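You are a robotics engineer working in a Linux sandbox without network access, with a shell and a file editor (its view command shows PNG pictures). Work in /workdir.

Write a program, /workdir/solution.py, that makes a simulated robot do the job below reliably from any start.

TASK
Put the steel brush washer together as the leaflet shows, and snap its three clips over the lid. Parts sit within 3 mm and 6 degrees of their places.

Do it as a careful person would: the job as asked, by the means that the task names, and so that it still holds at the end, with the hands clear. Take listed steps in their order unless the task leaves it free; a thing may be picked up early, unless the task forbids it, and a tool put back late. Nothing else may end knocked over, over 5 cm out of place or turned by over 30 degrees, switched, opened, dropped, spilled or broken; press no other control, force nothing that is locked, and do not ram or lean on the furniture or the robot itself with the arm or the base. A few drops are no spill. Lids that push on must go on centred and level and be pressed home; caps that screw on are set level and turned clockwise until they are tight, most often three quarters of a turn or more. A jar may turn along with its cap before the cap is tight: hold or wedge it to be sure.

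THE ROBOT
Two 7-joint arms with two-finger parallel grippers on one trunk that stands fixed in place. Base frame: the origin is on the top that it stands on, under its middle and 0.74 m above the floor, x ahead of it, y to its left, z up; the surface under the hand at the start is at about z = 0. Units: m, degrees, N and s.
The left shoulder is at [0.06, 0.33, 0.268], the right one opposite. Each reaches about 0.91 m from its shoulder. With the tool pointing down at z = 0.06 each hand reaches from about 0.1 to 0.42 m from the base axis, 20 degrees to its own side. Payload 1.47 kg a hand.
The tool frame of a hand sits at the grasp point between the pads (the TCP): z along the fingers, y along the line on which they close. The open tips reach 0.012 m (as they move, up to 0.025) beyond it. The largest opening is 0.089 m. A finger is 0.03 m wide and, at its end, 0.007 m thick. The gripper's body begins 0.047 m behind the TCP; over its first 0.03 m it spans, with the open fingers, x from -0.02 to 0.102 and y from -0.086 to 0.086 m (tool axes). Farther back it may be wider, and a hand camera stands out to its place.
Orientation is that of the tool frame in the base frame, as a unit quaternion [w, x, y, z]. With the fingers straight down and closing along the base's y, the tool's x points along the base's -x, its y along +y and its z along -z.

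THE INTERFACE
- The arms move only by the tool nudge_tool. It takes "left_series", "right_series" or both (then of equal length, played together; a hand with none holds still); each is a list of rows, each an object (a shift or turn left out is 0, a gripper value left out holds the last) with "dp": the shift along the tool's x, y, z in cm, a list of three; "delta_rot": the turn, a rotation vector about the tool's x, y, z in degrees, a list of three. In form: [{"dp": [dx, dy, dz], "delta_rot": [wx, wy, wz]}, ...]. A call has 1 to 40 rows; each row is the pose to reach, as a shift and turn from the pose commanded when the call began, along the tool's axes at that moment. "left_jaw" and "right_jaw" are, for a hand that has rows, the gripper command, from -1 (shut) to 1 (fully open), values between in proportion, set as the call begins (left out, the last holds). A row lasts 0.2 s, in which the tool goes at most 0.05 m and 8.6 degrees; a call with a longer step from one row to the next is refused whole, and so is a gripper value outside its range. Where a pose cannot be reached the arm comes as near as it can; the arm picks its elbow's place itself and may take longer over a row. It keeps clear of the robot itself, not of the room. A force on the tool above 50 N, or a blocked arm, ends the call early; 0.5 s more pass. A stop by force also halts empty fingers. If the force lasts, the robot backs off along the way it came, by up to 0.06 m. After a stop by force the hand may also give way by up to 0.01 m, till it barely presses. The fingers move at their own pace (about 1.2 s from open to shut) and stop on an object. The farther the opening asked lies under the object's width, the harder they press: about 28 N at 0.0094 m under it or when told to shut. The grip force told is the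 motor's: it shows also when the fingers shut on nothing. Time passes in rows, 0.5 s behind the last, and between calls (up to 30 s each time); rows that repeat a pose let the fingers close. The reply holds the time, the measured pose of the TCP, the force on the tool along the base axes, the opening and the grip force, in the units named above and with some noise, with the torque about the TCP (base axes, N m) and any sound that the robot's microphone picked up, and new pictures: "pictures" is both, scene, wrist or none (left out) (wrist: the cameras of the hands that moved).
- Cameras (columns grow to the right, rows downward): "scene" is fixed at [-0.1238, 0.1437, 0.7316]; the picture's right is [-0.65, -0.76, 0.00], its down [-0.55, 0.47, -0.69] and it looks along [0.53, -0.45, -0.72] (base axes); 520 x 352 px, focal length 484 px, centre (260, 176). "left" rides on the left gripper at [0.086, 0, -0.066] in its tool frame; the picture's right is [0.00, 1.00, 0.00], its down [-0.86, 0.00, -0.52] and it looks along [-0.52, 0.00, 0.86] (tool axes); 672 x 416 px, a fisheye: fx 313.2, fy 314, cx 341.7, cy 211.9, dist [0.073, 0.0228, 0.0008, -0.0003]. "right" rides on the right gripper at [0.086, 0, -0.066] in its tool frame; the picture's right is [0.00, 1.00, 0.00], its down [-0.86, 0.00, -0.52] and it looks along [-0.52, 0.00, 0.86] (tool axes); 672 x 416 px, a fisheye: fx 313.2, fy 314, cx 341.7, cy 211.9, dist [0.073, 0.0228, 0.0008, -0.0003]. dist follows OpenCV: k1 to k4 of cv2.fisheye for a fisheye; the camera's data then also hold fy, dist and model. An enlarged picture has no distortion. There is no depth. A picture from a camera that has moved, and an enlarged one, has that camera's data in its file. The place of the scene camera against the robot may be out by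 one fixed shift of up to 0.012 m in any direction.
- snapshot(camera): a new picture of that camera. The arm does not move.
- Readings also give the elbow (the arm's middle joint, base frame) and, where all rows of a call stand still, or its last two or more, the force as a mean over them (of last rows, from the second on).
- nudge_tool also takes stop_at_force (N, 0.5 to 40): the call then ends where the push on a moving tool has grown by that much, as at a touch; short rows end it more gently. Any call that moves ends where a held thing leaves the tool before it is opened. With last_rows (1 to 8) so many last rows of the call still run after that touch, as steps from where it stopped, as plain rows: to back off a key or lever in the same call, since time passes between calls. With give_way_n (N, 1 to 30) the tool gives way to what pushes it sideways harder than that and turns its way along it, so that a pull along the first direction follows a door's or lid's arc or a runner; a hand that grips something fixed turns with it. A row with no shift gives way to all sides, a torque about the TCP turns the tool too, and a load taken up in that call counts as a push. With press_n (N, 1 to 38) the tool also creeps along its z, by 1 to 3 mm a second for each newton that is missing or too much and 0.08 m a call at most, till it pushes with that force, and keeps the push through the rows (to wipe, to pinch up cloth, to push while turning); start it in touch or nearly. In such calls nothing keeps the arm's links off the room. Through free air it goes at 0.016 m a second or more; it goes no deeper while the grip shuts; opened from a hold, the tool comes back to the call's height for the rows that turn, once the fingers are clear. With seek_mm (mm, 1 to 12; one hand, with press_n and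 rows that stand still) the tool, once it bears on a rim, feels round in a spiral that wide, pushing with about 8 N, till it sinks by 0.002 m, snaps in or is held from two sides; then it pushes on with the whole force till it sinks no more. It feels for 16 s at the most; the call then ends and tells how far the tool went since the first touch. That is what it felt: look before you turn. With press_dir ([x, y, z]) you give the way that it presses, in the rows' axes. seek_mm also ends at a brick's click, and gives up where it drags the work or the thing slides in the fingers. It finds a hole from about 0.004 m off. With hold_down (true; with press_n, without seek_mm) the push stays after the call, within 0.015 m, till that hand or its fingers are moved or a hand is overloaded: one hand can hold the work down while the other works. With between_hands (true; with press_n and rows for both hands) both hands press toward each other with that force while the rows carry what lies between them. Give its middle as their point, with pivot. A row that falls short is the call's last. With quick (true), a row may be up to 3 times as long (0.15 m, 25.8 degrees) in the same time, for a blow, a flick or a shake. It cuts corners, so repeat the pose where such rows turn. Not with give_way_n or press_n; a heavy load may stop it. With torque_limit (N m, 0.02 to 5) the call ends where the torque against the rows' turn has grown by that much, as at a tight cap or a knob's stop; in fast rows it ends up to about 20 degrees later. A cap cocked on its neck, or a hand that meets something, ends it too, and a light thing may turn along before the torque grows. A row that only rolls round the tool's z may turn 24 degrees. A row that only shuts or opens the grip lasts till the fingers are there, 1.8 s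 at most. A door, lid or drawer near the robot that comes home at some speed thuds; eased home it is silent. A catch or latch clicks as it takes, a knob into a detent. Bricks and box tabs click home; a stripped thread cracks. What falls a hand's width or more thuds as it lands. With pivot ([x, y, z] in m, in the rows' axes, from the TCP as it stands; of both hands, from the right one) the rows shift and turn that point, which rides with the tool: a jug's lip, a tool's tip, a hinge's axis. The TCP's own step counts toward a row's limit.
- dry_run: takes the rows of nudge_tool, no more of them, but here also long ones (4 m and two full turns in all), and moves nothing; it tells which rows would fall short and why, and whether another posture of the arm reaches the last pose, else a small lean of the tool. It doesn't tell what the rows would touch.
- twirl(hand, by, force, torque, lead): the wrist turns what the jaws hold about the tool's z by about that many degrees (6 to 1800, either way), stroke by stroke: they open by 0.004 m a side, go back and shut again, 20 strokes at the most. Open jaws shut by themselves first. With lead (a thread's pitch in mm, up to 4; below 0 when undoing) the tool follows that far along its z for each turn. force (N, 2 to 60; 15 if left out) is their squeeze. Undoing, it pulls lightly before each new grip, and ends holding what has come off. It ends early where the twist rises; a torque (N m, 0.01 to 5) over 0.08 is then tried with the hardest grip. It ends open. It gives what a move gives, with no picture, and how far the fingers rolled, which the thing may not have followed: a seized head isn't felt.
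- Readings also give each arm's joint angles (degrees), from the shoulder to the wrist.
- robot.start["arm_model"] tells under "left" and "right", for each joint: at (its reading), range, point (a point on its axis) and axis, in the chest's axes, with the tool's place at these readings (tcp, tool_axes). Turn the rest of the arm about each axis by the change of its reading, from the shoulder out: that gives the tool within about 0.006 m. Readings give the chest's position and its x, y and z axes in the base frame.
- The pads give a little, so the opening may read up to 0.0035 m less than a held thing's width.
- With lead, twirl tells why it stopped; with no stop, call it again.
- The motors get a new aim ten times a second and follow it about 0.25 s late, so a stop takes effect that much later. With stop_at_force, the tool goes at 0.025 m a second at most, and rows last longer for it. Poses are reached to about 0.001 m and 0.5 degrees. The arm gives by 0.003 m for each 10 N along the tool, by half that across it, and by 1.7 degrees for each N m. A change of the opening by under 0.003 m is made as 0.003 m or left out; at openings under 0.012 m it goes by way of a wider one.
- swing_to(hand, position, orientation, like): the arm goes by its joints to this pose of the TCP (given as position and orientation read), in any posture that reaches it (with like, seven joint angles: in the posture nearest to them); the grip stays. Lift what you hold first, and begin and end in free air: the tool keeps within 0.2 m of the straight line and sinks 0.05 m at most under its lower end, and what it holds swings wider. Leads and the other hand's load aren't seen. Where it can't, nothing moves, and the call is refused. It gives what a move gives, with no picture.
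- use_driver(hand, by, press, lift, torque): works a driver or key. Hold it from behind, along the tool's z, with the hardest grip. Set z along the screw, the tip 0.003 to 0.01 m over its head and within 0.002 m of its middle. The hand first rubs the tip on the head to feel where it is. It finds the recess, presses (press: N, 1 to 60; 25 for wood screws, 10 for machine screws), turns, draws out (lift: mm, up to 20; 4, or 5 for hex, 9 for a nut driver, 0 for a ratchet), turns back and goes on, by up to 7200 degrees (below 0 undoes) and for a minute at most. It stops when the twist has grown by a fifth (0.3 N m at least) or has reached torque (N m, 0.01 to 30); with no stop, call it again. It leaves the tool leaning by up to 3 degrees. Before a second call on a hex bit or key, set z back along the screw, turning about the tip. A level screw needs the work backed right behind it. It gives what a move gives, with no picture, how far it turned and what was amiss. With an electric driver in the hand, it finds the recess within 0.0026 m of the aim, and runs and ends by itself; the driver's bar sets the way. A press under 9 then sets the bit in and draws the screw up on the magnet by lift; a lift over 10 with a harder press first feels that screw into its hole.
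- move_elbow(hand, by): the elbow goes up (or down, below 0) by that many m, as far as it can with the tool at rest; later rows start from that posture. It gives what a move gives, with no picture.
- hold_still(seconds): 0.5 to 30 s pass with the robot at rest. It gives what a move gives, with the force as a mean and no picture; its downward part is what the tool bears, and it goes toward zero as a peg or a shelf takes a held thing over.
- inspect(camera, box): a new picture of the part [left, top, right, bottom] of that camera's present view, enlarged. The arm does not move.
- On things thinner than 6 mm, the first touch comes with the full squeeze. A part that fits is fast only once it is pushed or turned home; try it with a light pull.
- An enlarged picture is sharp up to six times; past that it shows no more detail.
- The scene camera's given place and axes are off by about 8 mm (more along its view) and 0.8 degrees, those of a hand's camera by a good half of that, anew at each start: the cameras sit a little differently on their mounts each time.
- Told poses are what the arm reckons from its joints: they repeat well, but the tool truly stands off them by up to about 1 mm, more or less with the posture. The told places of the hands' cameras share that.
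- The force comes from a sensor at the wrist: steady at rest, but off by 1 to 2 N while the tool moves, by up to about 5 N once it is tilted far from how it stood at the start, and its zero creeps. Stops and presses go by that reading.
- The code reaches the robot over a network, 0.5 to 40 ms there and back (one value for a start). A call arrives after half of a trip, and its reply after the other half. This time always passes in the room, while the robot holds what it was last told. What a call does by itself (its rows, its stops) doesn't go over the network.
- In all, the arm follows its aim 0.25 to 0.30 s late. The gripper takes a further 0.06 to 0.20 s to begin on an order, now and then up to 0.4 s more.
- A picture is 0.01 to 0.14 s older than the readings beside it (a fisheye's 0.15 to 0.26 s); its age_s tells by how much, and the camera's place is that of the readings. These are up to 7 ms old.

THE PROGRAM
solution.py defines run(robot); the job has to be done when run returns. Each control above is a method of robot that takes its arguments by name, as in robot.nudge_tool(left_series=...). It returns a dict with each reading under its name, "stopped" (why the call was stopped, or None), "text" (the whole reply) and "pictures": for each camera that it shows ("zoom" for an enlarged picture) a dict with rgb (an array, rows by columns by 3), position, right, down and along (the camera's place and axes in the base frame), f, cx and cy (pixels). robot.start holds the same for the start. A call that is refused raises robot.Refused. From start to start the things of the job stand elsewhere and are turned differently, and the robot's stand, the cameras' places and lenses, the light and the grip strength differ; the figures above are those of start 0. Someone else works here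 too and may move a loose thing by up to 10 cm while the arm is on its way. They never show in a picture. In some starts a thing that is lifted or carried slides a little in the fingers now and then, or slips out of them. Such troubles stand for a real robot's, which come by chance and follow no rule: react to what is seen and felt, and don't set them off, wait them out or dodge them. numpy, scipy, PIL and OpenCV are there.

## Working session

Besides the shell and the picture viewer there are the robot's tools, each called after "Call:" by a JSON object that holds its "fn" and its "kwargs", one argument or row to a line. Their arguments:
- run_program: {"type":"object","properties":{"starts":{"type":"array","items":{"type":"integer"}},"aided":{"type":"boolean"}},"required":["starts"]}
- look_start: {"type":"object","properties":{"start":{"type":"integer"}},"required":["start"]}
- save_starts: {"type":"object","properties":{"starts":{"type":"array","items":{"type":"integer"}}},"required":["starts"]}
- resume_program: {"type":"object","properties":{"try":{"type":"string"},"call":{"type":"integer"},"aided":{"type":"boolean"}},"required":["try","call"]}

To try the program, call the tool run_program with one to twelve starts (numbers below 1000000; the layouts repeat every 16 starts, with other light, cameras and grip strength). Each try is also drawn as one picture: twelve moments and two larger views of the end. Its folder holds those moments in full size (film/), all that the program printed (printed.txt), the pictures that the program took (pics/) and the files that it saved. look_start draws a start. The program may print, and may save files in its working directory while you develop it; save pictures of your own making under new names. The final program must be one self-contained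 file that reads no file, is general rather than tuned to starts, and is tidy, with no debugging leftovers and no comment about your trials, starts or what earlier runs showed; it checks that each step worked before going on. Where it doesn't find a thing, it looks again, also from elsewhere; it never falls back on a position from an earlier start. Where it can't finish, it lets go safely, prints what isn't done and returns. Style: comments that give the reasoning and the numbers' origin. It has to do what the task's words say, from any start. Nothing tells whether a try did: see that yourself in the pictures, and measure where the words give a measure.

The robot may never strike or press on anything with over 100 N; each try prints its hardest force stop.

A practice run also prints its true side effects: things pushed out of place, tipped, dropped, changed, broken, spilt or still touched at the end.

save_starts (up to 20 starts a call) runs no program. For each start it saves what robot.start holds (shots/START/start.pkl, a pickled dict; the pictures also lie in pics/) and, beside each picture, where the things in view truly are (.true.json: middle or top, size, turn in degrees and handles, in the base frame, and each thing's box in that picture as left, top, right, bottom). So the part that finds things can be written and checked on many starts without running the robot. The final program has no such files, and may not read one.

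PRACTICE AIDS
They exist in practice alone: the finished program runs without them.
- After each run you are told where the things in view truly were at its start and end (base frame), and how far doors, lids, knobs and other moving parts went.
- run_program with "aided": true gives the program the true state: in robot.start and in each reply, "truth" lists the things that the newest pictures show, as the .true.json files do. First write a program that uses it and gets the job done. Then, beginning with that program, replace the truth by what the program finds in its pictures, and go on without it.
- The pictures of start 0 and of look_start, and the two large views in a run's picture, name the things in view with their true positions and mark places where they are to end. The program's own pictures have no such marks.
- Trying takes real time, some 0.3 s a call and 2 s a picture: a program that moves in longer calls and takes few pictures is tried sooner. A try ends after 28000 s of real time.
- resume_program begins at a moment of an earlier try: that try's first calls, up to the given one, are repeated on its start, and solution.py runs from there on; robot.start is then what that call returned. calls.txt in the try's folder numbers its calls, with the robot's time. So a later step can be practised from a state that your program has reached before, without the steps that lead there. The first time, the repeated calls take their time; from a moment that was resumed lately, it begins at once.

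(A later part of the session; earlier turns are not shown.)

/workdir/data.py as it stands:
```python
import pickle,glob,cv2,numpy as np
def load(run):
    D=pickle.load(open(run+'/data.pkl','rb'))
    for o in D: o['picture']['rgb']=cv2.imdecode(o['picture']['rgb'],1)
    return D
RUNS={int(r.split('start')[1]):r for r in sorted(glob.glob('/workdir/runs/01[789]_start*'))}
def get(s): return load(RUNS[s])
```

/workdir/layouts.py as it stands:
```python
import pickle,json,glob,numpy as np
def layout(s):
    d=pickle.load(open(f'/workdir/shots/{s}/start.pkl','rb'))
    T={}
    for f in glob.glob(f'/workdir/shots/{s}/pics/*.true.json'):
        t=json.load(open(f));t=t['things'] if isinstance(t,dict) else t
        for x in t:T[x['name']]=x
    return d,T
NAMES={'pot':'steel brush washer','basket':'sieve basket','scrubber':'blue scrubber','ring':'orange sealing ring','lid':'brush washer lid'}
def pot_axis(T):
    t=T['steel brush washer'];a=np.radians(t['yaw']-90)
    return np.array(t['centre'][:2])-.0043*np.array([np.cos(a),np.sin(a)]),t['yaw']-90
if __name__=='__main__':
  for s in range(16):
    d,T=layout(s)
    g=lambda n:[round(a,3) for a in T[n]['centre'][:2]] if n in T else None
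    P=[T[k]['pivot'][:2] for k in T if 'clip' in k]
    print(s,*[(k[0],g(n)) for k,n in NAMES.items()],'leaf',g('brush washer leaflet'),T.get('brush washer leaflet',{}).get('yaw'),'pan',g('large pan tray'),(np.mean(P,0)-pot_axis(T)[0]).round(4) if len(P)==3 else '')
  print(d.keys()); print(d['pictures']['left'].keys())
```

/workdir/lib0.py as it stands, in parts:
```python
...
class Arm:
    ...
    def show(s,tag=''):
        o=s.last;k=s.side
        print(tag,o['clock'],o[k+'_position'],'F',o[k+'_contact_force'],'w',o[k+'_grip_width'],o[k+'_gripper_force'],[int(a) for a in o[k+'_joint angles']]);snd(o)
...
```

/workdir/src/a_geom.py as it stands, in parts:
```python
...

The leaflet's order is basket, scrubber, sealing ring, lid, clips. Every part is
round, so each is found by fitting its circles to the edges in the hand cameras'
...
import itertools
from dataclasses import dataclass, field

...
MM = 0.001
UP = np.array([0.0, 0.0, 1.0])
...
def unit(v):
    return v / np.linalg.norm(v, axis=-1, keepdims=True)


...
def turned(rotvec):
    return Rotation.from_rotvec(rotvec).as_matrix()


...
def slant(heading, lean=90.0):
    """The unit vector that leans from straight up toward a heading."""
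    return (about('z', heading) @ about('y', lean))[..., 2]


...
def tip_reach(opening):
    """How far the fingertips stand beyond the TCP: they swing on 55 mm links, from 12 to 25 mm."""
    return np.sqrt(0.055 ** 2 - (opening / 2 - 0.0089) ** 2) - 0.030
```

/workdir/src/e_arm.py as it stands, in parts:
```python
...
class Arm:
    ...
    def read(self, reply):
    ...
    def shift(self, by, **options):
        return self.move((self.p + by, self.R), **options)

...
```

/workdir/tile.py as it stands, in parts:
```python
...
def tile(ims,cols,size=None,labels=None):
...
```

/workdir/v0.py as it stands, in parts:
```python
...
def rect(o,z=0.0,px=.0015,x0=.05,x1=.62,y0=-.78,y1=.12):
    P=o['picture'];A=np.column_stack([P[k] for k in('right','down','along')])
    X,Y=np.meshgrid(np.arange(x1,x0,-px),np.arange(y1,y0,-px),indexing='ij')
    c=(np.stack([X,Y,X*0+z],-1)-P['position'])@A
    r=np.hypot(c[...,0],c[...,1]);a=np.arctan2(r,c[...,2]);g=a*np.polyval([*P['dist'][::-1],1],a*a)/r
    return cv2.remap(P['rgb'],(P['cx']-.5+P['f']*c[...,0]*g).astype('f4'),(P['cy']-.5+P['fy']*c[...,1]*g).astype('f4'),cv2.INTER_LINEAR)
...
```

View /workdir/pics/v1.png

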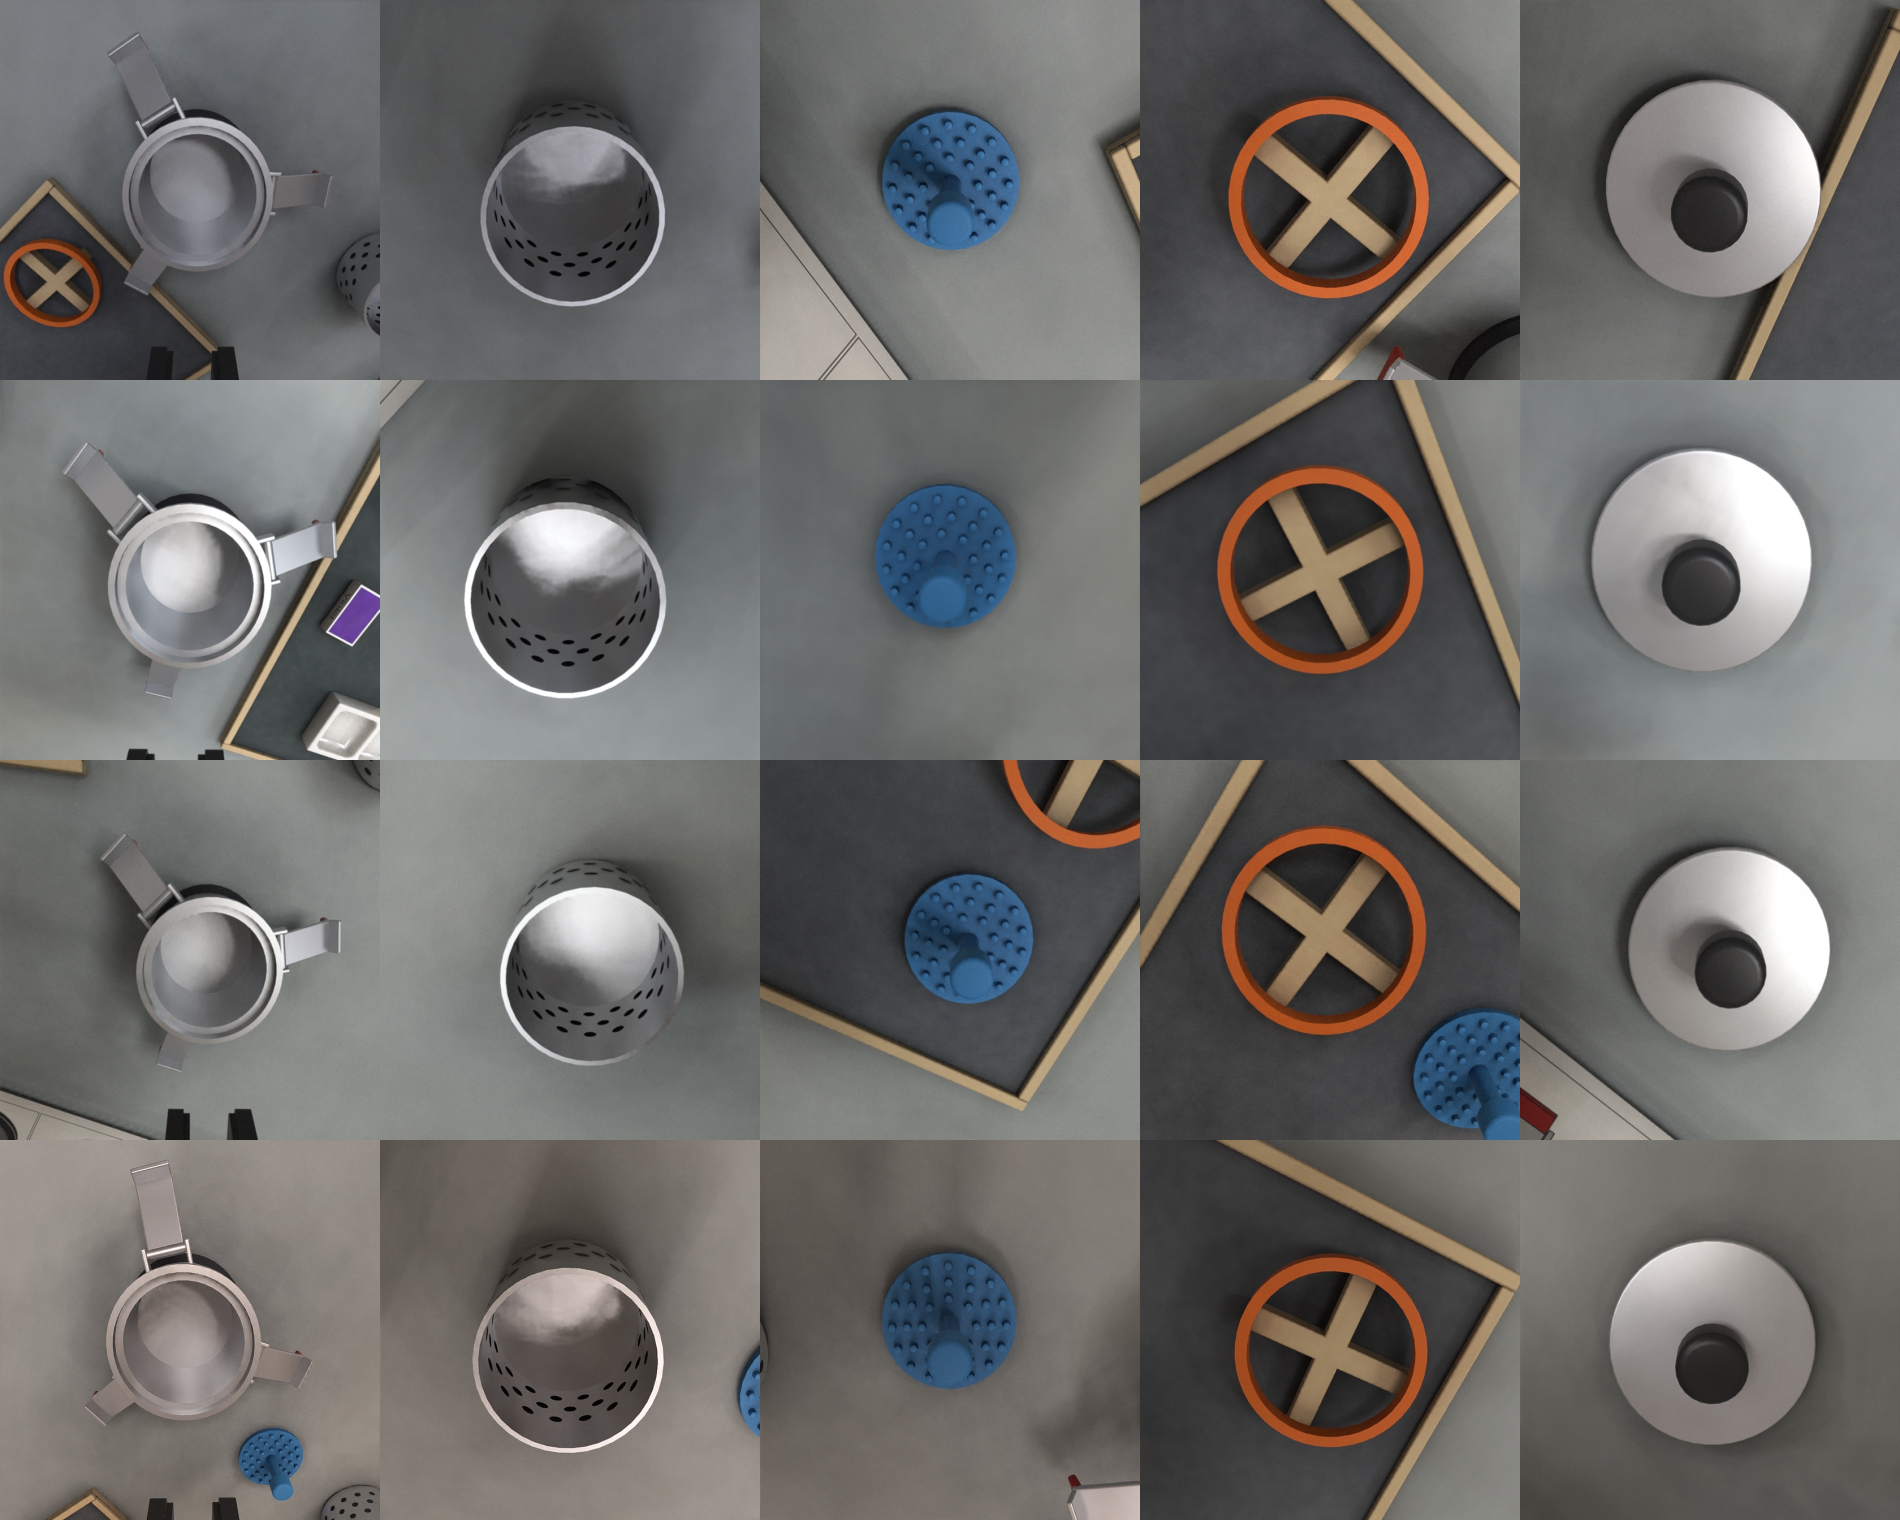

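```bash
cd /workdir && export OMP_NUM_THREADS=1 OPENBLAS_NUM_THREADS=1 && cat > src/d_see.py <<'E'


# ------------------------------------------------------------------ seeing

def sample(image, uv):
    """The image's values at the pixels uv, interpolated; zero outside it."""
    flat = np.ascontiguousarray(uv.reshape(-1, uv.shape[-2], 2), np.float32)
    return cv2.remap(image, flat, None, cv2.INTER_LINEAR).reshape(uv.shape[:-1] + image.shape[2:])


class View:
    """A picture from a hand, with the camera's place and the picture's edges."""

    def __init__(self, picture, arm):
        self.picture, self.rgb = picture, picture['rgb']
        self.tool, self.opening = arm.pose, arm.opening
        self.set_mount(np.zeros(6) if arm.mount is None else arm.mount)

    def set_mount(self, mount):
        """Place the camera by a shift and a turn from where it is told to be."""
        axes = np.column_stack([self.picture[k] for k in ('right', 'down', 'along')])
        self.position, self.axes = self.picture['position'] + axes @ mount[:3], axes @ turned(mount[3:])

    def project(self, points):
        lens = self.picture
        x, y, z = np.moveaxis((points - self.position) @ self.axes, -1, 0)
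        if 'dist' in lens:
            r = np.hypot(x, y) + 1e-9
            angle = np.arctan2(r, z)
            gain = angle * np.polyval([*lens['dist'][::-1], 1], angle ** 2) / r
        else:
            gain = 1 / np.maximum(z, 1e-3)
        # The told centre counts from the picture's corner, an array from its first pixel's middle.
        return np.stack([lens['cx'] - 0.5 + lens['f'] * x * gain,
                         lens['cy'] - 0.5 + lens.get('fy', lens['f']) * y * gain], -1)

    def scale(self, point):
        """Pixels a metre at that point."""
        return self.picture['f'] / np.linalg.norm(point - self.position)

    def normals(self, points, tangents):
        along = unit(self.project(points + tangents * MM) - self.project(points))
        return np.stack([-along[..., 1], along[..., 0]], -1)

    @cached_property
    def clear(self):
        """1 where the picture shows the room, 0 on the hand's own fingers and at the border."""
        mask = np.zeros(self.rgb.shape[:2], np.uint8)
        mask[4:-4, 4:-4] = 1
        inner, tip = self.opening / 2, tip_reach(self.opening)
        # A pad, the bar on its back and the links behind it, each a millimetre oversize.
        boxes = [((-.016, .016), (inner - .001, inner + .008), (tip - .04, tip + .001)),
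                 ((-.0085, .0085), (inner, inner + .014), (tip - .04, tip - .006)),
                 ((-.02, .02), (inner - .003, inner + .03), (-.06, tip - .036))]
        for box, hand in itertools.product(boxes, (1, -1)):
            corners = np.array(list(itertools.product(*box))) * [1, hand, 1]
            uv = self.project(self.tool[0] + corners @ self.tool[1].T)
            cv2.fillConvexPoly(mask, cv2.convexHull(np.clip(uv, -9999, 9999).astype(np.int32)), 0)
        return mask.astype(np.float32)

    @cached_property
    def edges(self):
        """The colour gradient squared as a complex number, so that an edge's sign is of no account.

        It is given in units of the faintest edge that stands out from the picture's grain.
        """
        level = cv2.GaussianBlur(self.rgb.astype(np.float32), (0, 0), 0.7 if 'dist' in self.picture else 1.3)
        dx, dy = (cv2.Sobel(level, -1, *order, scale=1 / 8) for order in ((1, 0), (0, 1)))
        square = np.stack([(dx * dx - dy * dy).mean(-1), (2 * dx * dy).mean(-1)], -1)
        faintest = 12 * np.median(np.linalg.norm(square, axis=-1)) + 0.1
        return square * (self.clear / faintest)[..., None]

    @cached_property
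    def levelled(self):
        """The edges with all clear ones equally strong."""
        return self.edges / (1 + np.linalg.norm(self.edges, axis=-1, keepdims=True))

    def agreement(self, points, normals, slack):
        """For each row of points, how well edges run along them within slack: from -1 to 1."""
        blur = 0.5 * slack * self.scale(points.reshape(-1, 3)[0])
        return across(sample(cv2.GaussianBlur(self.levelled, (0, 0), blur), self.project(points)), normals).mean(-1)

    def match(self, points, tangents, reach):
        """The pixel of the nearest clear edge within reach of each point, its normal, and if there is one."""
        uv, normals = self.project(points), self.normals(points, tangents)
        offsets = np.linspace(-1, 1, 21) * reach * self.scale(points[0])
        strength = across(sample(self.edges, uv[:, None] + normals[:, None] * offsets[:, None]), normals[:, None])
        before, here, after = strength[:, :-2], strength[:, 1:-1], strength[:, 2:]
        peaks = (here > before) & (here >= after) & (here > 1)
        merit = peaks * np.log(np.maximum(here, 1)) * (1 - 0.7 * (offsets[1:-1] / offsets[-1]) ** 2)
        pick = np.arange(len(uv)), merit.argmax(1)
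        # The top of the parabola through the peak and its neighbours.
        bend = np.minimum(before[pick] - 2 * here[pick] + after[pick], -1e-6)
        offset = offsets[1:-1][pick[1]] + (offsets[1] - offsets[0]) * (before[pick] - after[pick]) / (2 * bend)
        return uv + normals * offset[:, None], normals, peaks[pick]


def across(edges, normals):
    """The part of the squared gradient that lies along the normals, less the part square to them."""
    x, y = np.moveaxis(normals, -1, 0)
    return edges[..., 0] * (x * x - y * y) + edges[..., 1] * 2 * x * y


@dataclass
class Shape:
    """A round part in its own frame: the origin in the middle of its foot, z along its axis."""
    name: str
    bands: np.ndarray       # solid rings (inner radius, outer radius, bottom, top)
    rims: np.ndarray        # the circles that show as edges (radius, height)

    def hides(self, points, eye):
        """Whether the part stands between the eye and each point."""
        inner, outer, bottom, top = (self.bands + np.array([1, -1, 1, -1]) * 0.2 * MM).T[:, :, None]
        ray = eye - points
        near, far = np.sort(np.clip((np.array([bottom, top]) - points[:, 2]) / (ray[:, 2] + 1e-9), 0, 1), 0)
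        closest = np.clip(-np.sum(points[:, :2] * ray[:, :2], 1) / np.sum(ray[:, :2] ** 2, 1), near, far)
        r = [np.linalg.norm(points[:, :2] + ray[:, :2] * t[..., None], axis=-1) for t in (closest, near, far)]
        return ((far > near) & (r[0] < outer) & (np.maximum(r[1], r[2]) > inner)).any(0)

    def outline(self, pose, view, spacing=2 * MM, others=()):
        """Points and tangents, in the part's frame, of the edges that the view can show."""
        eye = (view.position - pose[0]) @ pose[1]
        points, tangents = [], []
        for radius, height in self.rims:
            around = np.linspace(0, 360, int(2 * np.pi * radius / spacing), endpoint=False)
            points.append(radius * slant(around) + height * UP)
            tangents.append(slant(around + 90))
        for _, radius, bottom, top in self.bands:
            # A tall band also shows the two lines along which the eye grazes it.
            if top - bottom > 10 * MM and radius < 0.9 * np.linalg.norm(eye[:2]):
                graze = np.degrees(np.arccos(radius / np.linalg.norm(eye[:2])))
                heights = np.arange(bottom + spacing, top - spacing / 2, spacing)[:, None] * UP
                for way in (1, -1):
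                    points.append(radius * slant(np.degrees(np.arctan2(eye[1], eye[0])) + way * graze) + heights)
                    tangents.append(np.tile(UP, (len(heights), 1)))
        points, tangents = np.vstack(points), np.vstack(tangents)
        world = pose[0] + points @ pose[1].T
        seen = ~self.hides(points, eye) & (sample(view.clear, view.project(world)) > 0.5)
        for shape, (p, R) in others:
            seen &= ~shape.hides((world - p) @ R, (view.position - p) @ R)
        return points[seen], tangents[seen]


def round_part(name, bands, rims):
    return Shape(name, np.array(bands) * MM, np.array(rims) * MM)


# Sizes in mm, measured in enlarged pictures.
POT = round_part('pot', [(0, 36, 0, 4), (27, 31, 4, 57), (27, 33.2, 57, 60), (30.5, 33.2, 60, 66)],
                 [(33.2, 66), (30.5, 66), (27, 60), (27, 5.5), (36, 4)])
BASKET = round_part('basket', [(0, 25.8, 0, 1), (24.7, 25.8, 0, 50)], [(25.8, 50), (24.7, 50), (25.8, 0)])
SCRUBBER = round_part('scrubber', [(0, 22.5, 0, 4), (0, 3.5, 4, 32), (0, 6.5, 32, 45)],
                      [(22.5, 4), (22.5, 0), (6.5, 44)])
RING = round_part('ring', [(26.2, 30, 0, 7)], [(30, 7), (26.2, 7), (30, 0), (26.2, 0)])
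LID = round_part('lid', [(0, 26, 0, 6), (0, 33.1, 6, 8.5), (0, 6, 8.5, 16), (0, 11, 16, 30)],
                 [(33.1, 8.5), (11, 28), (11, 18)])
LEVEL = np.eye(3)


def grid(*axes):
    return np.stack(np.meshgrid(*axes, indexing='ij'), -1).reshape(-1, len(axes))


def span(half, step):
    return np.arange(-round(half / step), round(half / step) + 1) * step


def scores(shape, pose, view, shifts, slack, others=()):
    """How well the part agrees with the view when it is moved from the pose by each shift."""
    points, tangents = shape.outline(pose, view, max(3 * slack, 3 * MM), others)
    if len(points) < 8:
        return np.zeros(len(shifts))
    points = pose[0] + points @ pose[1].T
    return view.agreement(points + shifts[:, None], view.normals(points, tangents @ pose[1].T), slack)


def search(shape, pose, view, within, deeper, others=()):
    """Move a guessed pose to where the view shows the part: within so far across and so much deeper."""
    for half, step in ((within, 1.5 * MM), (2 * MM, 0.4 * MM)):
        # Along the line of sight only the part's size in the picture changes.
        ray = unit(pose[0] + pose[1][:, 2] * shape.rims[0, 1] - view.position)
        right = unit(np.cross(ray, view.axes[:, 1]))
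        steps = grid(span(half, step), span(half, step), span(deeper, 3 * step))
        shifts = steps @ np.array([right, np.cross(ray, right), ray])
        pose = pose[0] + shifts[scores(shape, pose, view, shifts, step, others).argmax()], pose[1]
        deeper = min(deeper, 5 * MM)
    return pose


class Evidence:
    """The edges in one view that lie near a part's outline."""

    def __init__(self, shape, pose, view, reach, others=()):
        points, tangents = shape.outline(pose, view, others=others)
        self.view, self.sought = view, len(points)
        if not len(points):
            self.points, self.pixels, self.normals = points, points[:, :2], points[:, :2]
            return
        pixels, normals, found = view.match(pose[0] + points @ pose[1].T, tangents @ pose[1].T, reach)
        self.points, self.pixels, self.normals = points[found], pixels[found], normals[found]

    def misses(self, pose):
        """How far each edge lies from the outline of the part at this pose."""
        off = self.view.project(pose[0] + self.points @ pose[1].T) - self.pixels
        return np.sum(off * self.normals, 1) / self.view.scale(pose[0])


def solve(misses, spread):
    """The unknowns, expected within spread of zero, that make the misses least.

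    An edge is good to 0.2 mm, and one far off counts little. Neighbours err alike, so
    nine of them count as one.
    """
    def residuals(x):
        off = misses(x * spread) / (0.2 * MM)
        return np.r_[np.sign(off) * np.sqrt(np.log1p(off ** 2)) / 3, x]

    return least_squares(residuals, np.zeros(len(spread)), method='lm').x * spread


def fit(shape, pose, views, spread, others=()):
    """The pose near a guess that suits the views best, and the share of its outline that they show.

    The spread says how far the guess may be out: along x, y and z, and in tilt.
    """
    def moved(x):
        return pose[0] + x[:3], turned(np.r_[x[3:], 0]) @ pose[1]

    best, spread = pose, np.r_[spread[:3], np.radians([spread[3]] * 2)]
    for reach in (1.2 * MM, 0.8 * MM, 0.6 * MM):
        found = [Evidence(shape, best, view, reach, others) for view in views]
        best = moved(solve(lambda x: np.concatenate([e.misses(moved(x)) for e in found]), spread))
    close = sum(np.sum(np.abs(e.misses(best)) < 0.35 * MM) for e in found)
    return best, close / max(sum(e.sought for e in found), 40)


def calibrate(views, place):
    """The camera's mount and the pot's place from views of it from several sides, and the miss that is left."""
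    loose = np.array([10 * MM, 10 * MM, 10 * MM, 2])
    poses = [fit(POT, search(POT, (place, LEVEL), view, 25 * MM, 14 * MM), [view], loose)[0] for view in views]
    # The mount is told to within about 5 mm and half a degree.
    spread = np.r_[[6 * MM] * 3, np.radians([0.6] * 3), [20 * MM] * 2]

    def misses(x):
        for view in views:
            view.set_mount(x[:6])
        return np.concatenate([e.misses((place + np.r_[x[6:], 0], LEVEL)) for e in found])

    found = [Evidence(POT, pose, view, 0.6 * MM) for pose, view in zip(poses, views)]
    # The first guess is millimetres out, so at first all edges count alike.
    x = least_squares(lambda x: np.r_[misses(x * spread) / (0.6 * MM), x], np.zeros(8)).x * spread
    left = np.sqrt(np.mean(misses(x) ** 2))
    return x[:6], place + np.r_[x[6:], 0], left
E
sed -i 's/^from dataclasses import dataclass, field/from dataclasses import dataclass, field\nfrom functools import cached_property/' src/a_geom.py
cat > vlib.py <<'E'
import sys,time,types
exec(''.join(open(f'/workdir/src/{n}.py').read() for n in ('a_geom','b_kin','c_plan','d_see')))
import data
from layouts import NAMES,pot_axis
SH=dict(pot=POT,basket=BASKET,scrubber=SCRUBBER,ring=RING,lid=LID)
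def mk(o,mount=None): return View(o['picture'],types.SimpleNamespace(pose=o['tool'],opening=o['opening'],mount=mount))
def true_foot(T,n):
    if n=='pot':
        P=[T[k]['pivot'][:2] for k in T if 'clip' in k]
        return np.r_[np.mean(P,0) if len(P)==3 else pot_axis(T)[0],0]
    t=T[NAMES[n]];return np.r_[t['centre'][:2],t['centre'][2]-SH[n].bands[:,3].max()/2]
def draw(v,items,size=None):
    im=v.rgb.copy();im[v.clear<.5]=im[v.clear<.5]//2+np.array([0,60,0],np.uint8)
    for sh,pose in items:
        p,t=sh.outline(pose,v)
        if not len(p): continue
        W=pose[0]+p@pose[1].T;f=v.match(W,t@pose[1].T,.5*MM)[2]
        for u,k in zip(v.project(W),f): cv2.circle(im,tuple((u*16).astype(int)),16,(0,255,0) if k else (255,0,0),-1,cv2.LINE_AA,4)
    return cv2.resize(im,size,interpolation=cv2.INTER_AREA) if size else im
E
cat > v2.py <<'E'
from vlib import *
np.set_printoptions(precision=2,suppress=True,linewidth=200)
rng=np.random.default_rng(0);ims=[]
for s in map(int,sys.argv[1:]):
    t0=time.time();D=data.get(s);T=D[-1]['truth'];O=[o for o in D if o['tag']=='pot'];V=[mk(o) for o in O];P=true_foot(T,'pot')
    m,p,left=calibrate(V,P+np.r_[rng.normal(0,.004,2),0])
    print(s,O[0]['side'],'mount',m[:3]*1e3,np.degrees(m[3:]),'pot err',(p-P)[:2]*1e3,'left %.2f'%(left*1e3),'sup %.2f'%fit(POT,(p,LEVEL),V,np.array([1e-5]*3+[.01]))[1],'t %.1f'%(time.time()-t0))
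    row=[draw(V[0],[(POT,(p,LEVEL))],(480,480))];out=''
    for n in('basket','scrubber','ring','lid'):
        o=[o for o in D if o['tag']==n][0];v=mk(o,m if o['side']==O[0]['side'] else None);F=true_foot(T,n)
        pose=search(SH[n],(F+np.r_[rng.normal(0,.003,2),0],LEVEL),v,.012,.009)
        pose,sup=fit(SH[n],pose,[v],np.array([.01,.01,.01,1.5]))
        out+=' | %s%s %s t%.1f s%.2f'%(n[0],'' if o['side']==O[0]['side'] else '*',((pose[0]-F)*1e3).round(1),np.degrees(np.arccos(pose[1][2,2])),sup)
        row.append(draw(v,[(SH[n],pose)],(480,480)))
    print('   ',out);ims.append(np.hstack(row[:3]));ims.append(np.hstack(row[3:]+[row[0]*0]))
cv2.imwrite('pics/v2.png',np.vstack(ims[:4])[...,::-1])
E
python v2.py 1 9 0 2 3 4 5 6 7 8 10 11 12 13 14 15
```

```text
1 left mount [ 0.73  5.89 -4.95] [ 0.31 -0.21 -0.13] pot err [0.18 1.16] left 0.17 sup 0.75 t 0.9
     | b [-0.   0.9  2.4] t0.5 s0.57 | s* [-0.6 -2.6  4.6] t0.2 s0.80 | r* [-0.7 -2.3  2.8] t0.1 s0.95 | l* [-2.  -0.3  4.7] t2.8 s0.91
9 right mount [-4.96  5.58 -6.24] [ 0.39 -0.1  -0.42] pot err [-0.11  0.49] left 0.19 sup 0.72 t 0.7
     | b [0.3 0.1 1.8] t0.9 s0.55 | s [ 0.1 -0.5  0.9] t0.2 s0.80 | r* [-9.2  4.4  0.9] t0.1 s0.95 | l [ 0.6 -0.1  0.3] t0.3 s0.90
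0 right mount [-5.08  5.64  4.1 ] [ 0.48 -0.13  0.46] pot err [0.12 0.22] left 0.15 sup 0.82 t 0.9
     | b [0.8 0.  1.9] t0.3 s0.58 | s [ 0.2 -0.5  0.2] t0.1 s0.89 | r* [ 3.1  5.2 -2. ] t0.4 s0.96 | l [ 0.2 -0.1  0.4] t0.2 s0.92
2 right mount [ 0.65 -0.89 -2.72] [ 0.27 -0.83  0.2 ] pot err [0.53 0.38] left 0.17 sup 0.77 t 0.8
     | b [ 0.8 -1.2  2. ] t0.4 s0.58 | s [ 0.7 -0.   0.3] t0.3 s0.77 | r* [ 0.6  1.6 -1.8] t0.7 s0.95 | l* [ 0.4  1.  -1.1] t1.2 s0.95
3 left mount [ 2.54 -2.    9.29] [-0.23 -0.2  -0.39] pot err [ 0.53 -1.21] left 0.30 sup 0.68 t 0.8
     | b [ 0.9 -1.   0.7] t0.7 s0.63 | s [ 1.3 -0.9 -0.2] t0.4 s0.83 | r* [ 1.1  1.7 -8.7] t0.3 s0.93 | l* [ 1.3  3.3 -6.8] t3.3 s0.91
4 right mount [ 5.32  1.32 -0.64] [ 0.4  -0.43  0.26] pot err [0.83 0.63] left 0.20 sup 0.76 t 0.7
     | b* [-0.2  8.  13.5] t0.8 s0.60 | s* [-4.1  6.1 12.1] t0.9 s0.91 | r* [-1.6  6.6 10.4] t0.7 s0.95 | l [ 1.1  0.7 -0.1] t0.5 s0.90
5 right mount [-3.27 -5.26  0.39] [0.22 0.4  0.13] pot err [ 0.71 -0.02] left 0.16 sup 0.79 t 0.9
     | b* [-6.   3.2  2.8] t0.7 s0.62 | s* [-5.3 -1.2  1.1] t0.4 s0.89 | r* [-4.8  1.  -0.8] t0.4 s0.95 | l [ 1.  -0.5  0.6] t0.4 s0.90
6 right mount [ 1.85  3.76 -1.73] [-0.25 -0.11  0.16] pot err [-0.53 -0.52] left 0.18 sup 0.80 t 0.8
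     | b [-1.1 -0.7  1.7] t0.5 s0.58 | s [-0.6 -0.2 -0. ] t0.5 s0.81 | r [-0.8 -0.5 -1.6] t0.1 s0.94 | l [-1.  -0.4  0.1] t0.6 s0.91
7 right mount [3.49 0.9  9.78] [ 0.31 -0.05 -0.38] pot err [ 0.01 -0.83] left 0.16 sup 0.79 t 0.8
     | b [-0.8 -0.8  1.3] t0.7 s0.58 | s [0.5 1.  0.3] t0.2 s0.86 | r [-0.4 -0.1 -1.1] t0.0 s0.95 | l [-0.4 -0.1 -0.2] t0.5 s0.88
8 left mount [ 0.31 -4.57  1.99] [ 0.57 -0.54  0.05] pot err [0.38 0.28] left 0.20 sup 0.71 t 0.7
     | b [1.3 0.5 1.5] t0.8 s0.54 | s* [-0.4 -2.5 -4.6] t0.3 s0.82 | r* [-0.2 -0.9 -6.2] t0.2 s0.94 | l [ 1.3  0.5 -0.2] t0.8 s0.95
10 right mount [1.1  1.94 1.98] [ 0.08 -0.06 -0.28] pot err [ 0.44 -0.13] left 0.18 sup 0.75 t 0.8
     | b [0.5 0.2 1.8] t0.6 s0.52 | s* [-3.9  1.8  7.2] t0.4 s0.89 | r* [-1.2 -3.2  5.7] t0.3 s0.95 | l [ 0.2 -0.  -0. ] t0.5 s0.89
11 right mount [ 1.44 -2.15  0.5 ] [ 0.43  0.37 -0.38] pot err [ 0.68 -0.4 ] left 0.19 sup 0.77 t 0.7
     | b [ 0.2 -0.5  1.9] t0.5 s0.58 | s [ 0.7 -0.7  0.4] t0.2 s0.89 | r [ 0.5 -0.5 -1.1] t0.1 s0.93 | l [-0.  -1.2  0.3] t0.2 s0.92
12 left mount [0.79 2.29 0.71] [ 0.13 -0.37  0.96] pot err [-0.02 -1.15] left 0.16 sup 0.80 t 0.8
     | b [ 1.  -1.   1.5] t0.4 s0.58 | s [-0.  -0.7  0.3] t0.6 s0.83 | r* [ 3.6  1.  -2.6] t0.3 s0.96 | l* [-2.  -2.1 -1.4] t0.7 s0.91
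13 right mount [-1.51  0.5   2.35] [ 0.57  0.57 -0.44] pot err [0.34 0.21] left 0.18 sup 0.72 t 0.8
     | b [0.1 0.5 1.9] t0.6 s0.51 | s [-0.1  0.3  0.4] t0.5 s0.85 | r [-0.1  0.7 -1.5] t0.1 s0.94 | l* [ 1.7  5.  -3.6] t0.8 s0.92
14 right mount [ 3.27  3.2  -5.51] [ 0.21 -0.67  0.57] pot err [0.01 0.26] left 0.18 sup 0.78 t 0.8
     | b [-0.2 -0.2  2.2] t0.7 s0.61 | s [-0.  -0.1  0.6] t0.8 s0.84 | r [-0.3  0.5 -1.3] t0.2 s0.94 | l* [-3.4  0.5  3.5] t0.8 s0.93
15 right mount [-0.14 -2.82 -6.1 ] [0.09 0.26 0.49] pot err [0.72 0.19] left 0.14 sup 0.75 t 0.8
     | b* [ 5.   3.9 -0.4] t1.0 s0.59 | s* [ 3.1  4.8 -2.1] t0.7 s0.88 | r* [-2.2  5.8 -3.6] t0.6 s0.95 | l* [-4.6  3.3 -2.4] t0.6 s0.87
```

```bash
cd /workdir && export OMP_NUM_THREADS=1 OPENBLAS_NUM_THREADS=1 && cat > v3.py <<'E'
from vlib import *
import collections
np.set_printoptions(precision=2,suppress=True,linewidth=200)
acc=collections.defaultdict(list)
for s in range(16):
    D=data.get(s);T=D[-1]['truth'];O=[o for o in D if o['tag']=='pot'];V=[mk(o) for o in O];P=true_foot(T,'pot')
    m,p,left=calibrate(V,P)
    for o in D:
        n=o['tag']
        if n not in SH or o['side']!=O[0]['side'] or (n=='lid' and s in(1,3)): continue
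        v=mk(o,m);F=true_foot(T,n)
        pose=search(SH[n],(F,LEVEL),v,.003,.003)
        pose=fit(SH[n],pose,[v],np.array([.01,.01,.01,.01]))[0]
        ray=pose[0]+UP*SH[n].rims[0,1]-v.position;pose=(pose[0]+ray/ray[2]*(F[2]-pose[0][2]),LEVEL)
        pose=fit(SH[n],pose,[v],np.array([.01,.01,1e-6,.01]))[0]
        e=Evidence(SH[n],pose,v,.0009);allp=SH[n].outline(pose,v)[0]
        for r,z in SH[n].rims:
            k=(abs(np.hypot(*e.points[:,:2].T)-r)<1e-6)&(abs(e.points[:,2]-z)<1e-6);ka=(abs(np.hypot(*allp[:,:2].T)-r)<1e-6)&(abs(allp[:,2]-z)<1e-6)
            if k.sum()<5: acc[n,r,z].append((np.nan,)*3+(k.sum()/max(ka.sum(),1),));continue
            W=pose[0]+e.points[k];rad=unit(e.points[k]*[1,1,0])
            dr=np.sum((v.project(W+rad*MM)-v.project(W))*e.normals[k],1);off=np.sum((e.pixels[k]-v.project(W))*e.normals[k],1)/dr
            front=(rad@unit(v.position-pose[0]))>0
            acc[n,r,z].append((np.median(off),np.median(off[front]) if front.sum()>3 else np.nan,np.median(off[~front]) if (~front).sum()>3 else np.nan,k.sum()/ka.sum()))
for k,a in acc.items(): a=np.array(a);print(k[0],k[1]*1e3,k[2]*1e3,'dr all/front/back/found',np.nanmean(a,0),'sd',np.nanstd(a,0))
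E
python v3.py 2>/dev/null
```

```text
pot 33.2 66.0 dr all/front/back/found [0.04 0.02 0.06 0.98] sd [0.04 0.04 0.06 0.03]
pot 30.5 66.0 dr all/front/back/found [-0.05 -0.02 -0.06  0.82] sd [0.04 0.04 0.05 0.09]
pot 27.0 60.0 dr all/front/back/found [-0.08 -0.1  -0.08  0.91] sd [0.04 0.04 0.04 0.08]
pot 27.0 5.5 dr all/front/back/found [0.02 0.02 0.02 0.72] sd [0.08 0.1  0.09 0.15]
pot 36.00000000000001 4.0 dr all/front/back/found [-0.04 -0.04   nan  0.31] sd [0.19 0.19  nan 0.11]
basket 25.8 50.0 dr all/front/back/found [0.4  0.33 0.44 0.98] sd [0.05 0.07 0.08 0.04]
basket 24.7 50.0 dr all/front/back/found [-0.1  -0.14 -0.06  0.95] sd [0.04 0.05 0.06 0.08]
basket 25.8 0.0 dr all/front/back/found [-0.02 -0.02   nan  0.88] sd [0.04 0.04  nan 0.1 ]
scrubber 22.5 4.0 dr all/front/back/found [0.03 0.04 0.01 1.  ] sd [0.03 0.04 0.03 0.  ]
scrubber 22.5 0.0 dr all/front/back/found [-0.23 -0.23   nan  1.  ] sd [0.16 0.16  nan 0.  ]
scrubber 6.500000000000001 44.0 dr all/front/back/found [-0.17 -0.21 -0.17  0.87] sd [0.04 0.11 0.16 0.11]
lid 33.1 8.5 dr all/front/back/found [0.03 0.01 0.04 1.  ] sd [0.04 0.04 0.04 0.  ]
lid 11.0 28.0 dr all/front/back/found [0.05 0.07  nan 0.98] sd [0.1  0.1   nan 0.02]
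lid 11.0 18.000000000000004 dr all/front/back/found [0.03 0.03  nan 0.99] sd [0.08 0.08  nan 0.02]
ring 30.0 7.0 dr all/front/back/found [-0.22 -0.13 -0.31  1.  ] sd [0.04 0.01 0.05 0.  ]
ring 26.200000000000003 7.0 dr all/front/back/found [-0.18 -0.08 -0.27  1.  ] sd [0.03 0.01 0.05 0.  ]
ring 30.0 0.0 dr all/front/back/found [-0.16 -0.16   nan  0.93] sd [0.01 0.01  nan 0.03]
ring 26.200000000000003 0.0 dr all/front/back/found [-0.2   0.12 -0.23  1.  ] sd [0.04 0.04 0.05 0.01]
```

View /workdir/pics/v2.png

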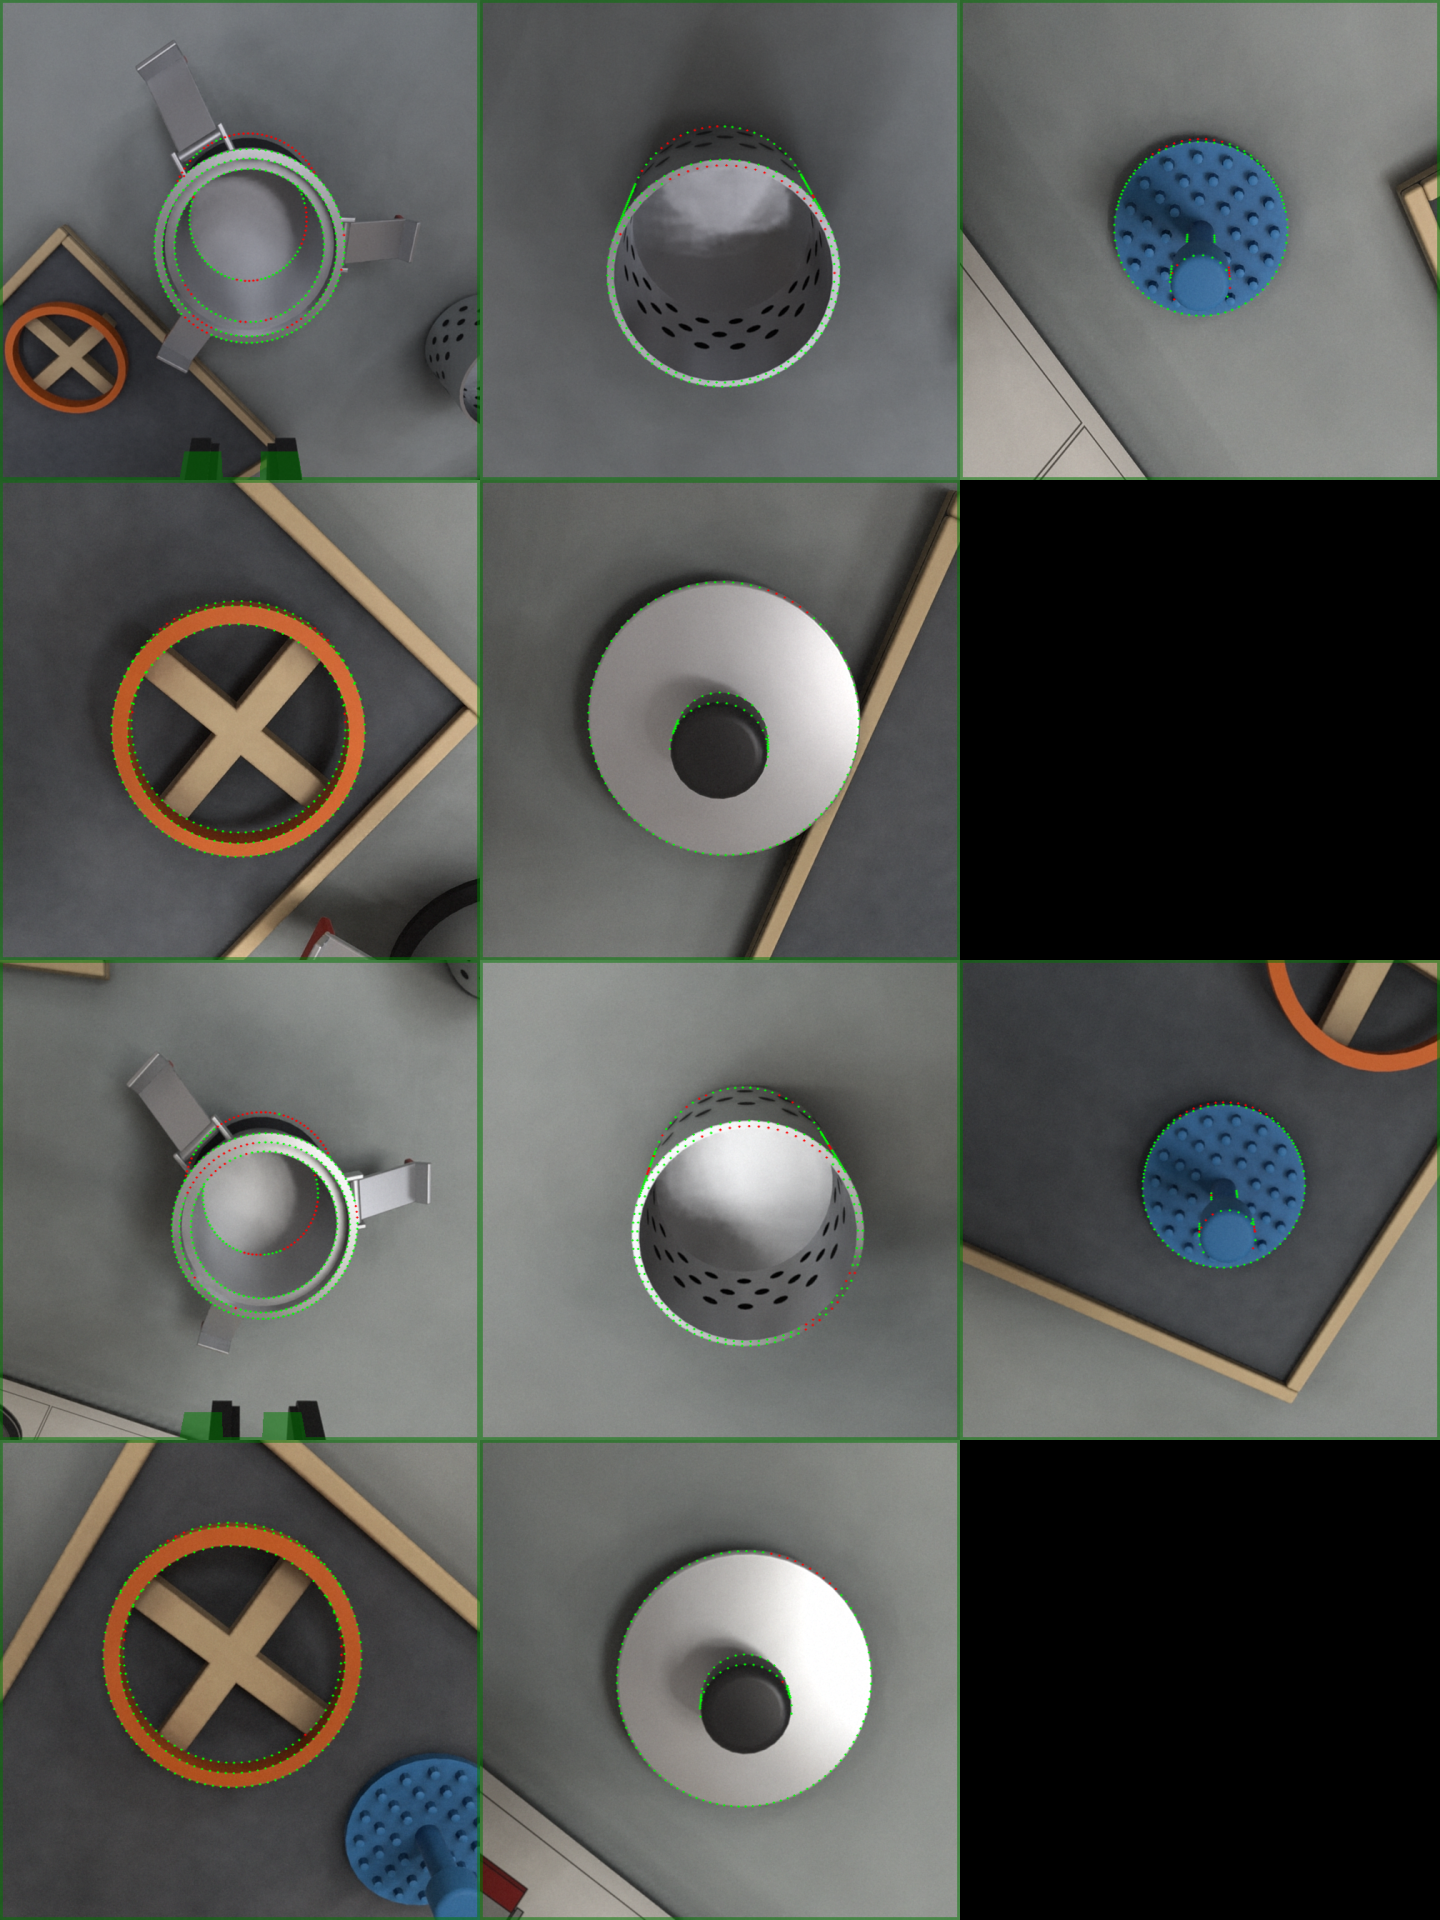

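```bash
cd /workdir && export OMP_NUM_THREADS=1 OPENBLAS_NUM_THREADS=1 && python - <<'E'
import re
s=open('src/d_see.py').read()
a=s.index("POT = round_part");b=s.index("LEVEL = ")
s=s[:a]+'''POT = round_part('pot', [(0, 36, 0, 2), (27, 31, 2, 57), (27, 33.2, 57, 60), (30.5, 33.2, 60, 66)],
                 [(33.2, 66), (30.5, 66), (27, 60), (27, 5.5), (36, 0)])
BASKET = round_part('basket', [(0, 25.8, 0, 1), (24.6, 25.8, 0, 50)], [(26.2, 50), (24.6, 50), (25.8, 0)])
SCRUBBER = round_part('scrubber', [(0, 22.5, 0, 4), (0, 3.5, 4, 32), (0, 6.5, 32, 44)], [(22.5, 4), (6.3, 44)])
RING = round_part('ring', [(26, 29.8, 0, 7)], [(29.8, 7), (26, 7), (29.8, 0), (26, 0)])
LID = round_part('lid', [(0, 25.5, 0, 6), (0, 33.1, 6, 8.5), (0, 6, 8.5, 17), (0, 11, 17, 28)],
                 [(33.1, 8.5), (11, 28), (11, 18)])
'''+s[b:]
open('src/d_see.py','w').write(s)
E
python v3.py 2>/dev/null; python v2.py 0 2 3 6 7 11 | cut -c1-220
```

```text
pot 33.2 66.0 dr all/front/back/found [0.04 0.02 0.07 0.98] sd [0.04 0.04 0.06 0.03]
pot 30.5 66.0 dr all/front/back/found [-0.05 -0.02 -0.06  0.83] sd [0.04 0.04 0.05 0.09]
pot 27.0 60.0 dr all/front/back/found [-0.08 -0.1  -0.08  0.91] sd [0.04 0.04 0.04 0.08]
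pot 27.0 5.5 dr all/front/back/found [0.02 0.03 0.01 0.72] sd [0.07 0.1  0.09 0.15]
pot 36.00000000000001 0.0 dr all/front/back/found [-0.07 -0.07   nan  0.31] sd [0.21 0.21  nan 0.12]
basket 26.200000000000003 50.0 dr all/front/back/found [-0.01 -0.02  0.01  0.98] sd [0.05 0.05 0.06 0.04]
basket 24.6 50.0 dr all/front/back/found [-0.01 -0.01 -0.01  0.95] sd [0.04 0.03 0.05 0.08]
basket 25.8 0.0 dr all/front/back/found [-0.   -0.     nan  0.89] sd [0.09 0.09  nan 0.1 ]
scrubber 22.5 4.0 dr all/front/back/found [-0.03 -0.03 -0.03  1.  ] sd [0.04 0.03 0.04 0.  ]
scrubber 6.3 44.0 dr all/front/back/found [-0.09 -0.07 -0.11  0.95] sd [0.08 0.14 0.16 0.05]
lid 33.1 8.5 dr all/front/back/found [-0.1  -0.15 -0.08  0.97] sd [0.04 0.06 0.06 0.03]
lid 11.0 28.0 dr all/front/back/found [-0.22 -0.02 -0.36  0.99] sd [0.03 0.06 0.07 0.01]
lid 11.0 18.000000000000004 dr all/front/back/found [-0.08 -0.08   nan  0.99] sd [0.06 0.06  nan 0.02]
ring 29.8 7.0 dr all/front/back/found [-0.02 -0.01 -0.03  1.  ] sd [0.03 0.03 0.03 0.  ]
ring 26.000000000000004 7.0 dr all/front/back/found [0.02 0.03 0.01 1.  ] sd [0.03 0.02 0.03 0.  ]
ring 29.8 0.0 dr all/front/back/found [-0.06 -0.06   nan  0.98] sd [0.02 0.02  nan 0.01]
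ring 26.000000000000004 0.0 dr all/front/back/found [0.05 0.2  0.04 0.97] sd [0.03 0.06 0.03 0.01]
0 right mount [-5.03  5.71  4.1 ] [ 0.51 -0.15  0.47] pot err [0.13 0.22] left 0.15 sup 0.83 t 0.8
     | b [0.7 0.1 0.2] t0.3 s0.84 | s [ 0.1 -0.5 -0.4] t0.1 s0.94 | r* [ 2.8  5.4 -0.6] t0.4 s0.96 | l [ 0.2 -0.1 -0.8] t0.2 s0.93
2 right mount [ 0.69 -0.85 -2.74] [ 0.28 -0.84  0.19] pot err [0.53 0.38] left 0.17 sup 0.77 t 0.7
     | b [ 0.6 -1.2  0.4] t0.5 s0.86 | s [ 0.8 -0.  -0.1] t0.3 s0.94 | r* [ 0.3  1.8 -0.5] t0.7 s0.95 | l* [ 0.5  1.  -2.5] t1.5 s0.99
3 left mount [ 2.6  -1.85  9.3 ] [-0.18 -0.24 -0.34] pot err [ 0.54 -1.22] left 0.30 sup 0.68 t 0.6
     | b [ 1.  -1.  -0.5] t0.2 s0.89 | s [ 1.3 -0.9 -0.7] t0.5 s0.92 | r* [ 0.8  1.7 -7.4] t0.3 s0.92 | l* [ 1.4  3.3 -7.9] t3.4 s0.86
6 right mount [ 1.84  3.82 -1.72] [-0.23 -0.12  0.18] pot err [-0.53 -0.52] left 0.17 sup 0.80 t 0.6
     | b [-1.3 -0.5 -0.2] t0.5 s0.89 | s [-0.6 -0.3 -0.6] t0.1 s0.94 | r [-0.6 -0.8 -0.3] t0.1 s0.94 | l [-1.  -0.4 -1.1] t0.5 s0.93
7 right mount [3.47 0.83 9.77] [ 0.29 -0.03 -0.42] pot err [ 0.   -0.83] left 0.16 sup 0.78 t 0.7
     | b [-0.9 -0.8 -0.4] t0.5 s0.89 | s [ 0.5  1.  -0.4] t0.3 s0.86 | r [-0.6  0.1  0.2] t0.1 s0.96 | l [-0.4 -0.1 -1.3] t0.5 s0.90
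11 right mount [ 1.43 -2.18  0.5 ] [ 0.42  0.38 -0.39] pot err [ 0.68 -0.4 ] left 0.19 sup 0.77 t 0.8
     | b [-0.  -0.4  0.2] t0.4 s0.88 | s [ 0.7 -0.7 -0.3] t0.2 s0.92 | r [ 0.1 -0.6  0.2] t0.1 s0.95 | l [ 0.  -1.1 -0.9] t0.3 s0.93
```

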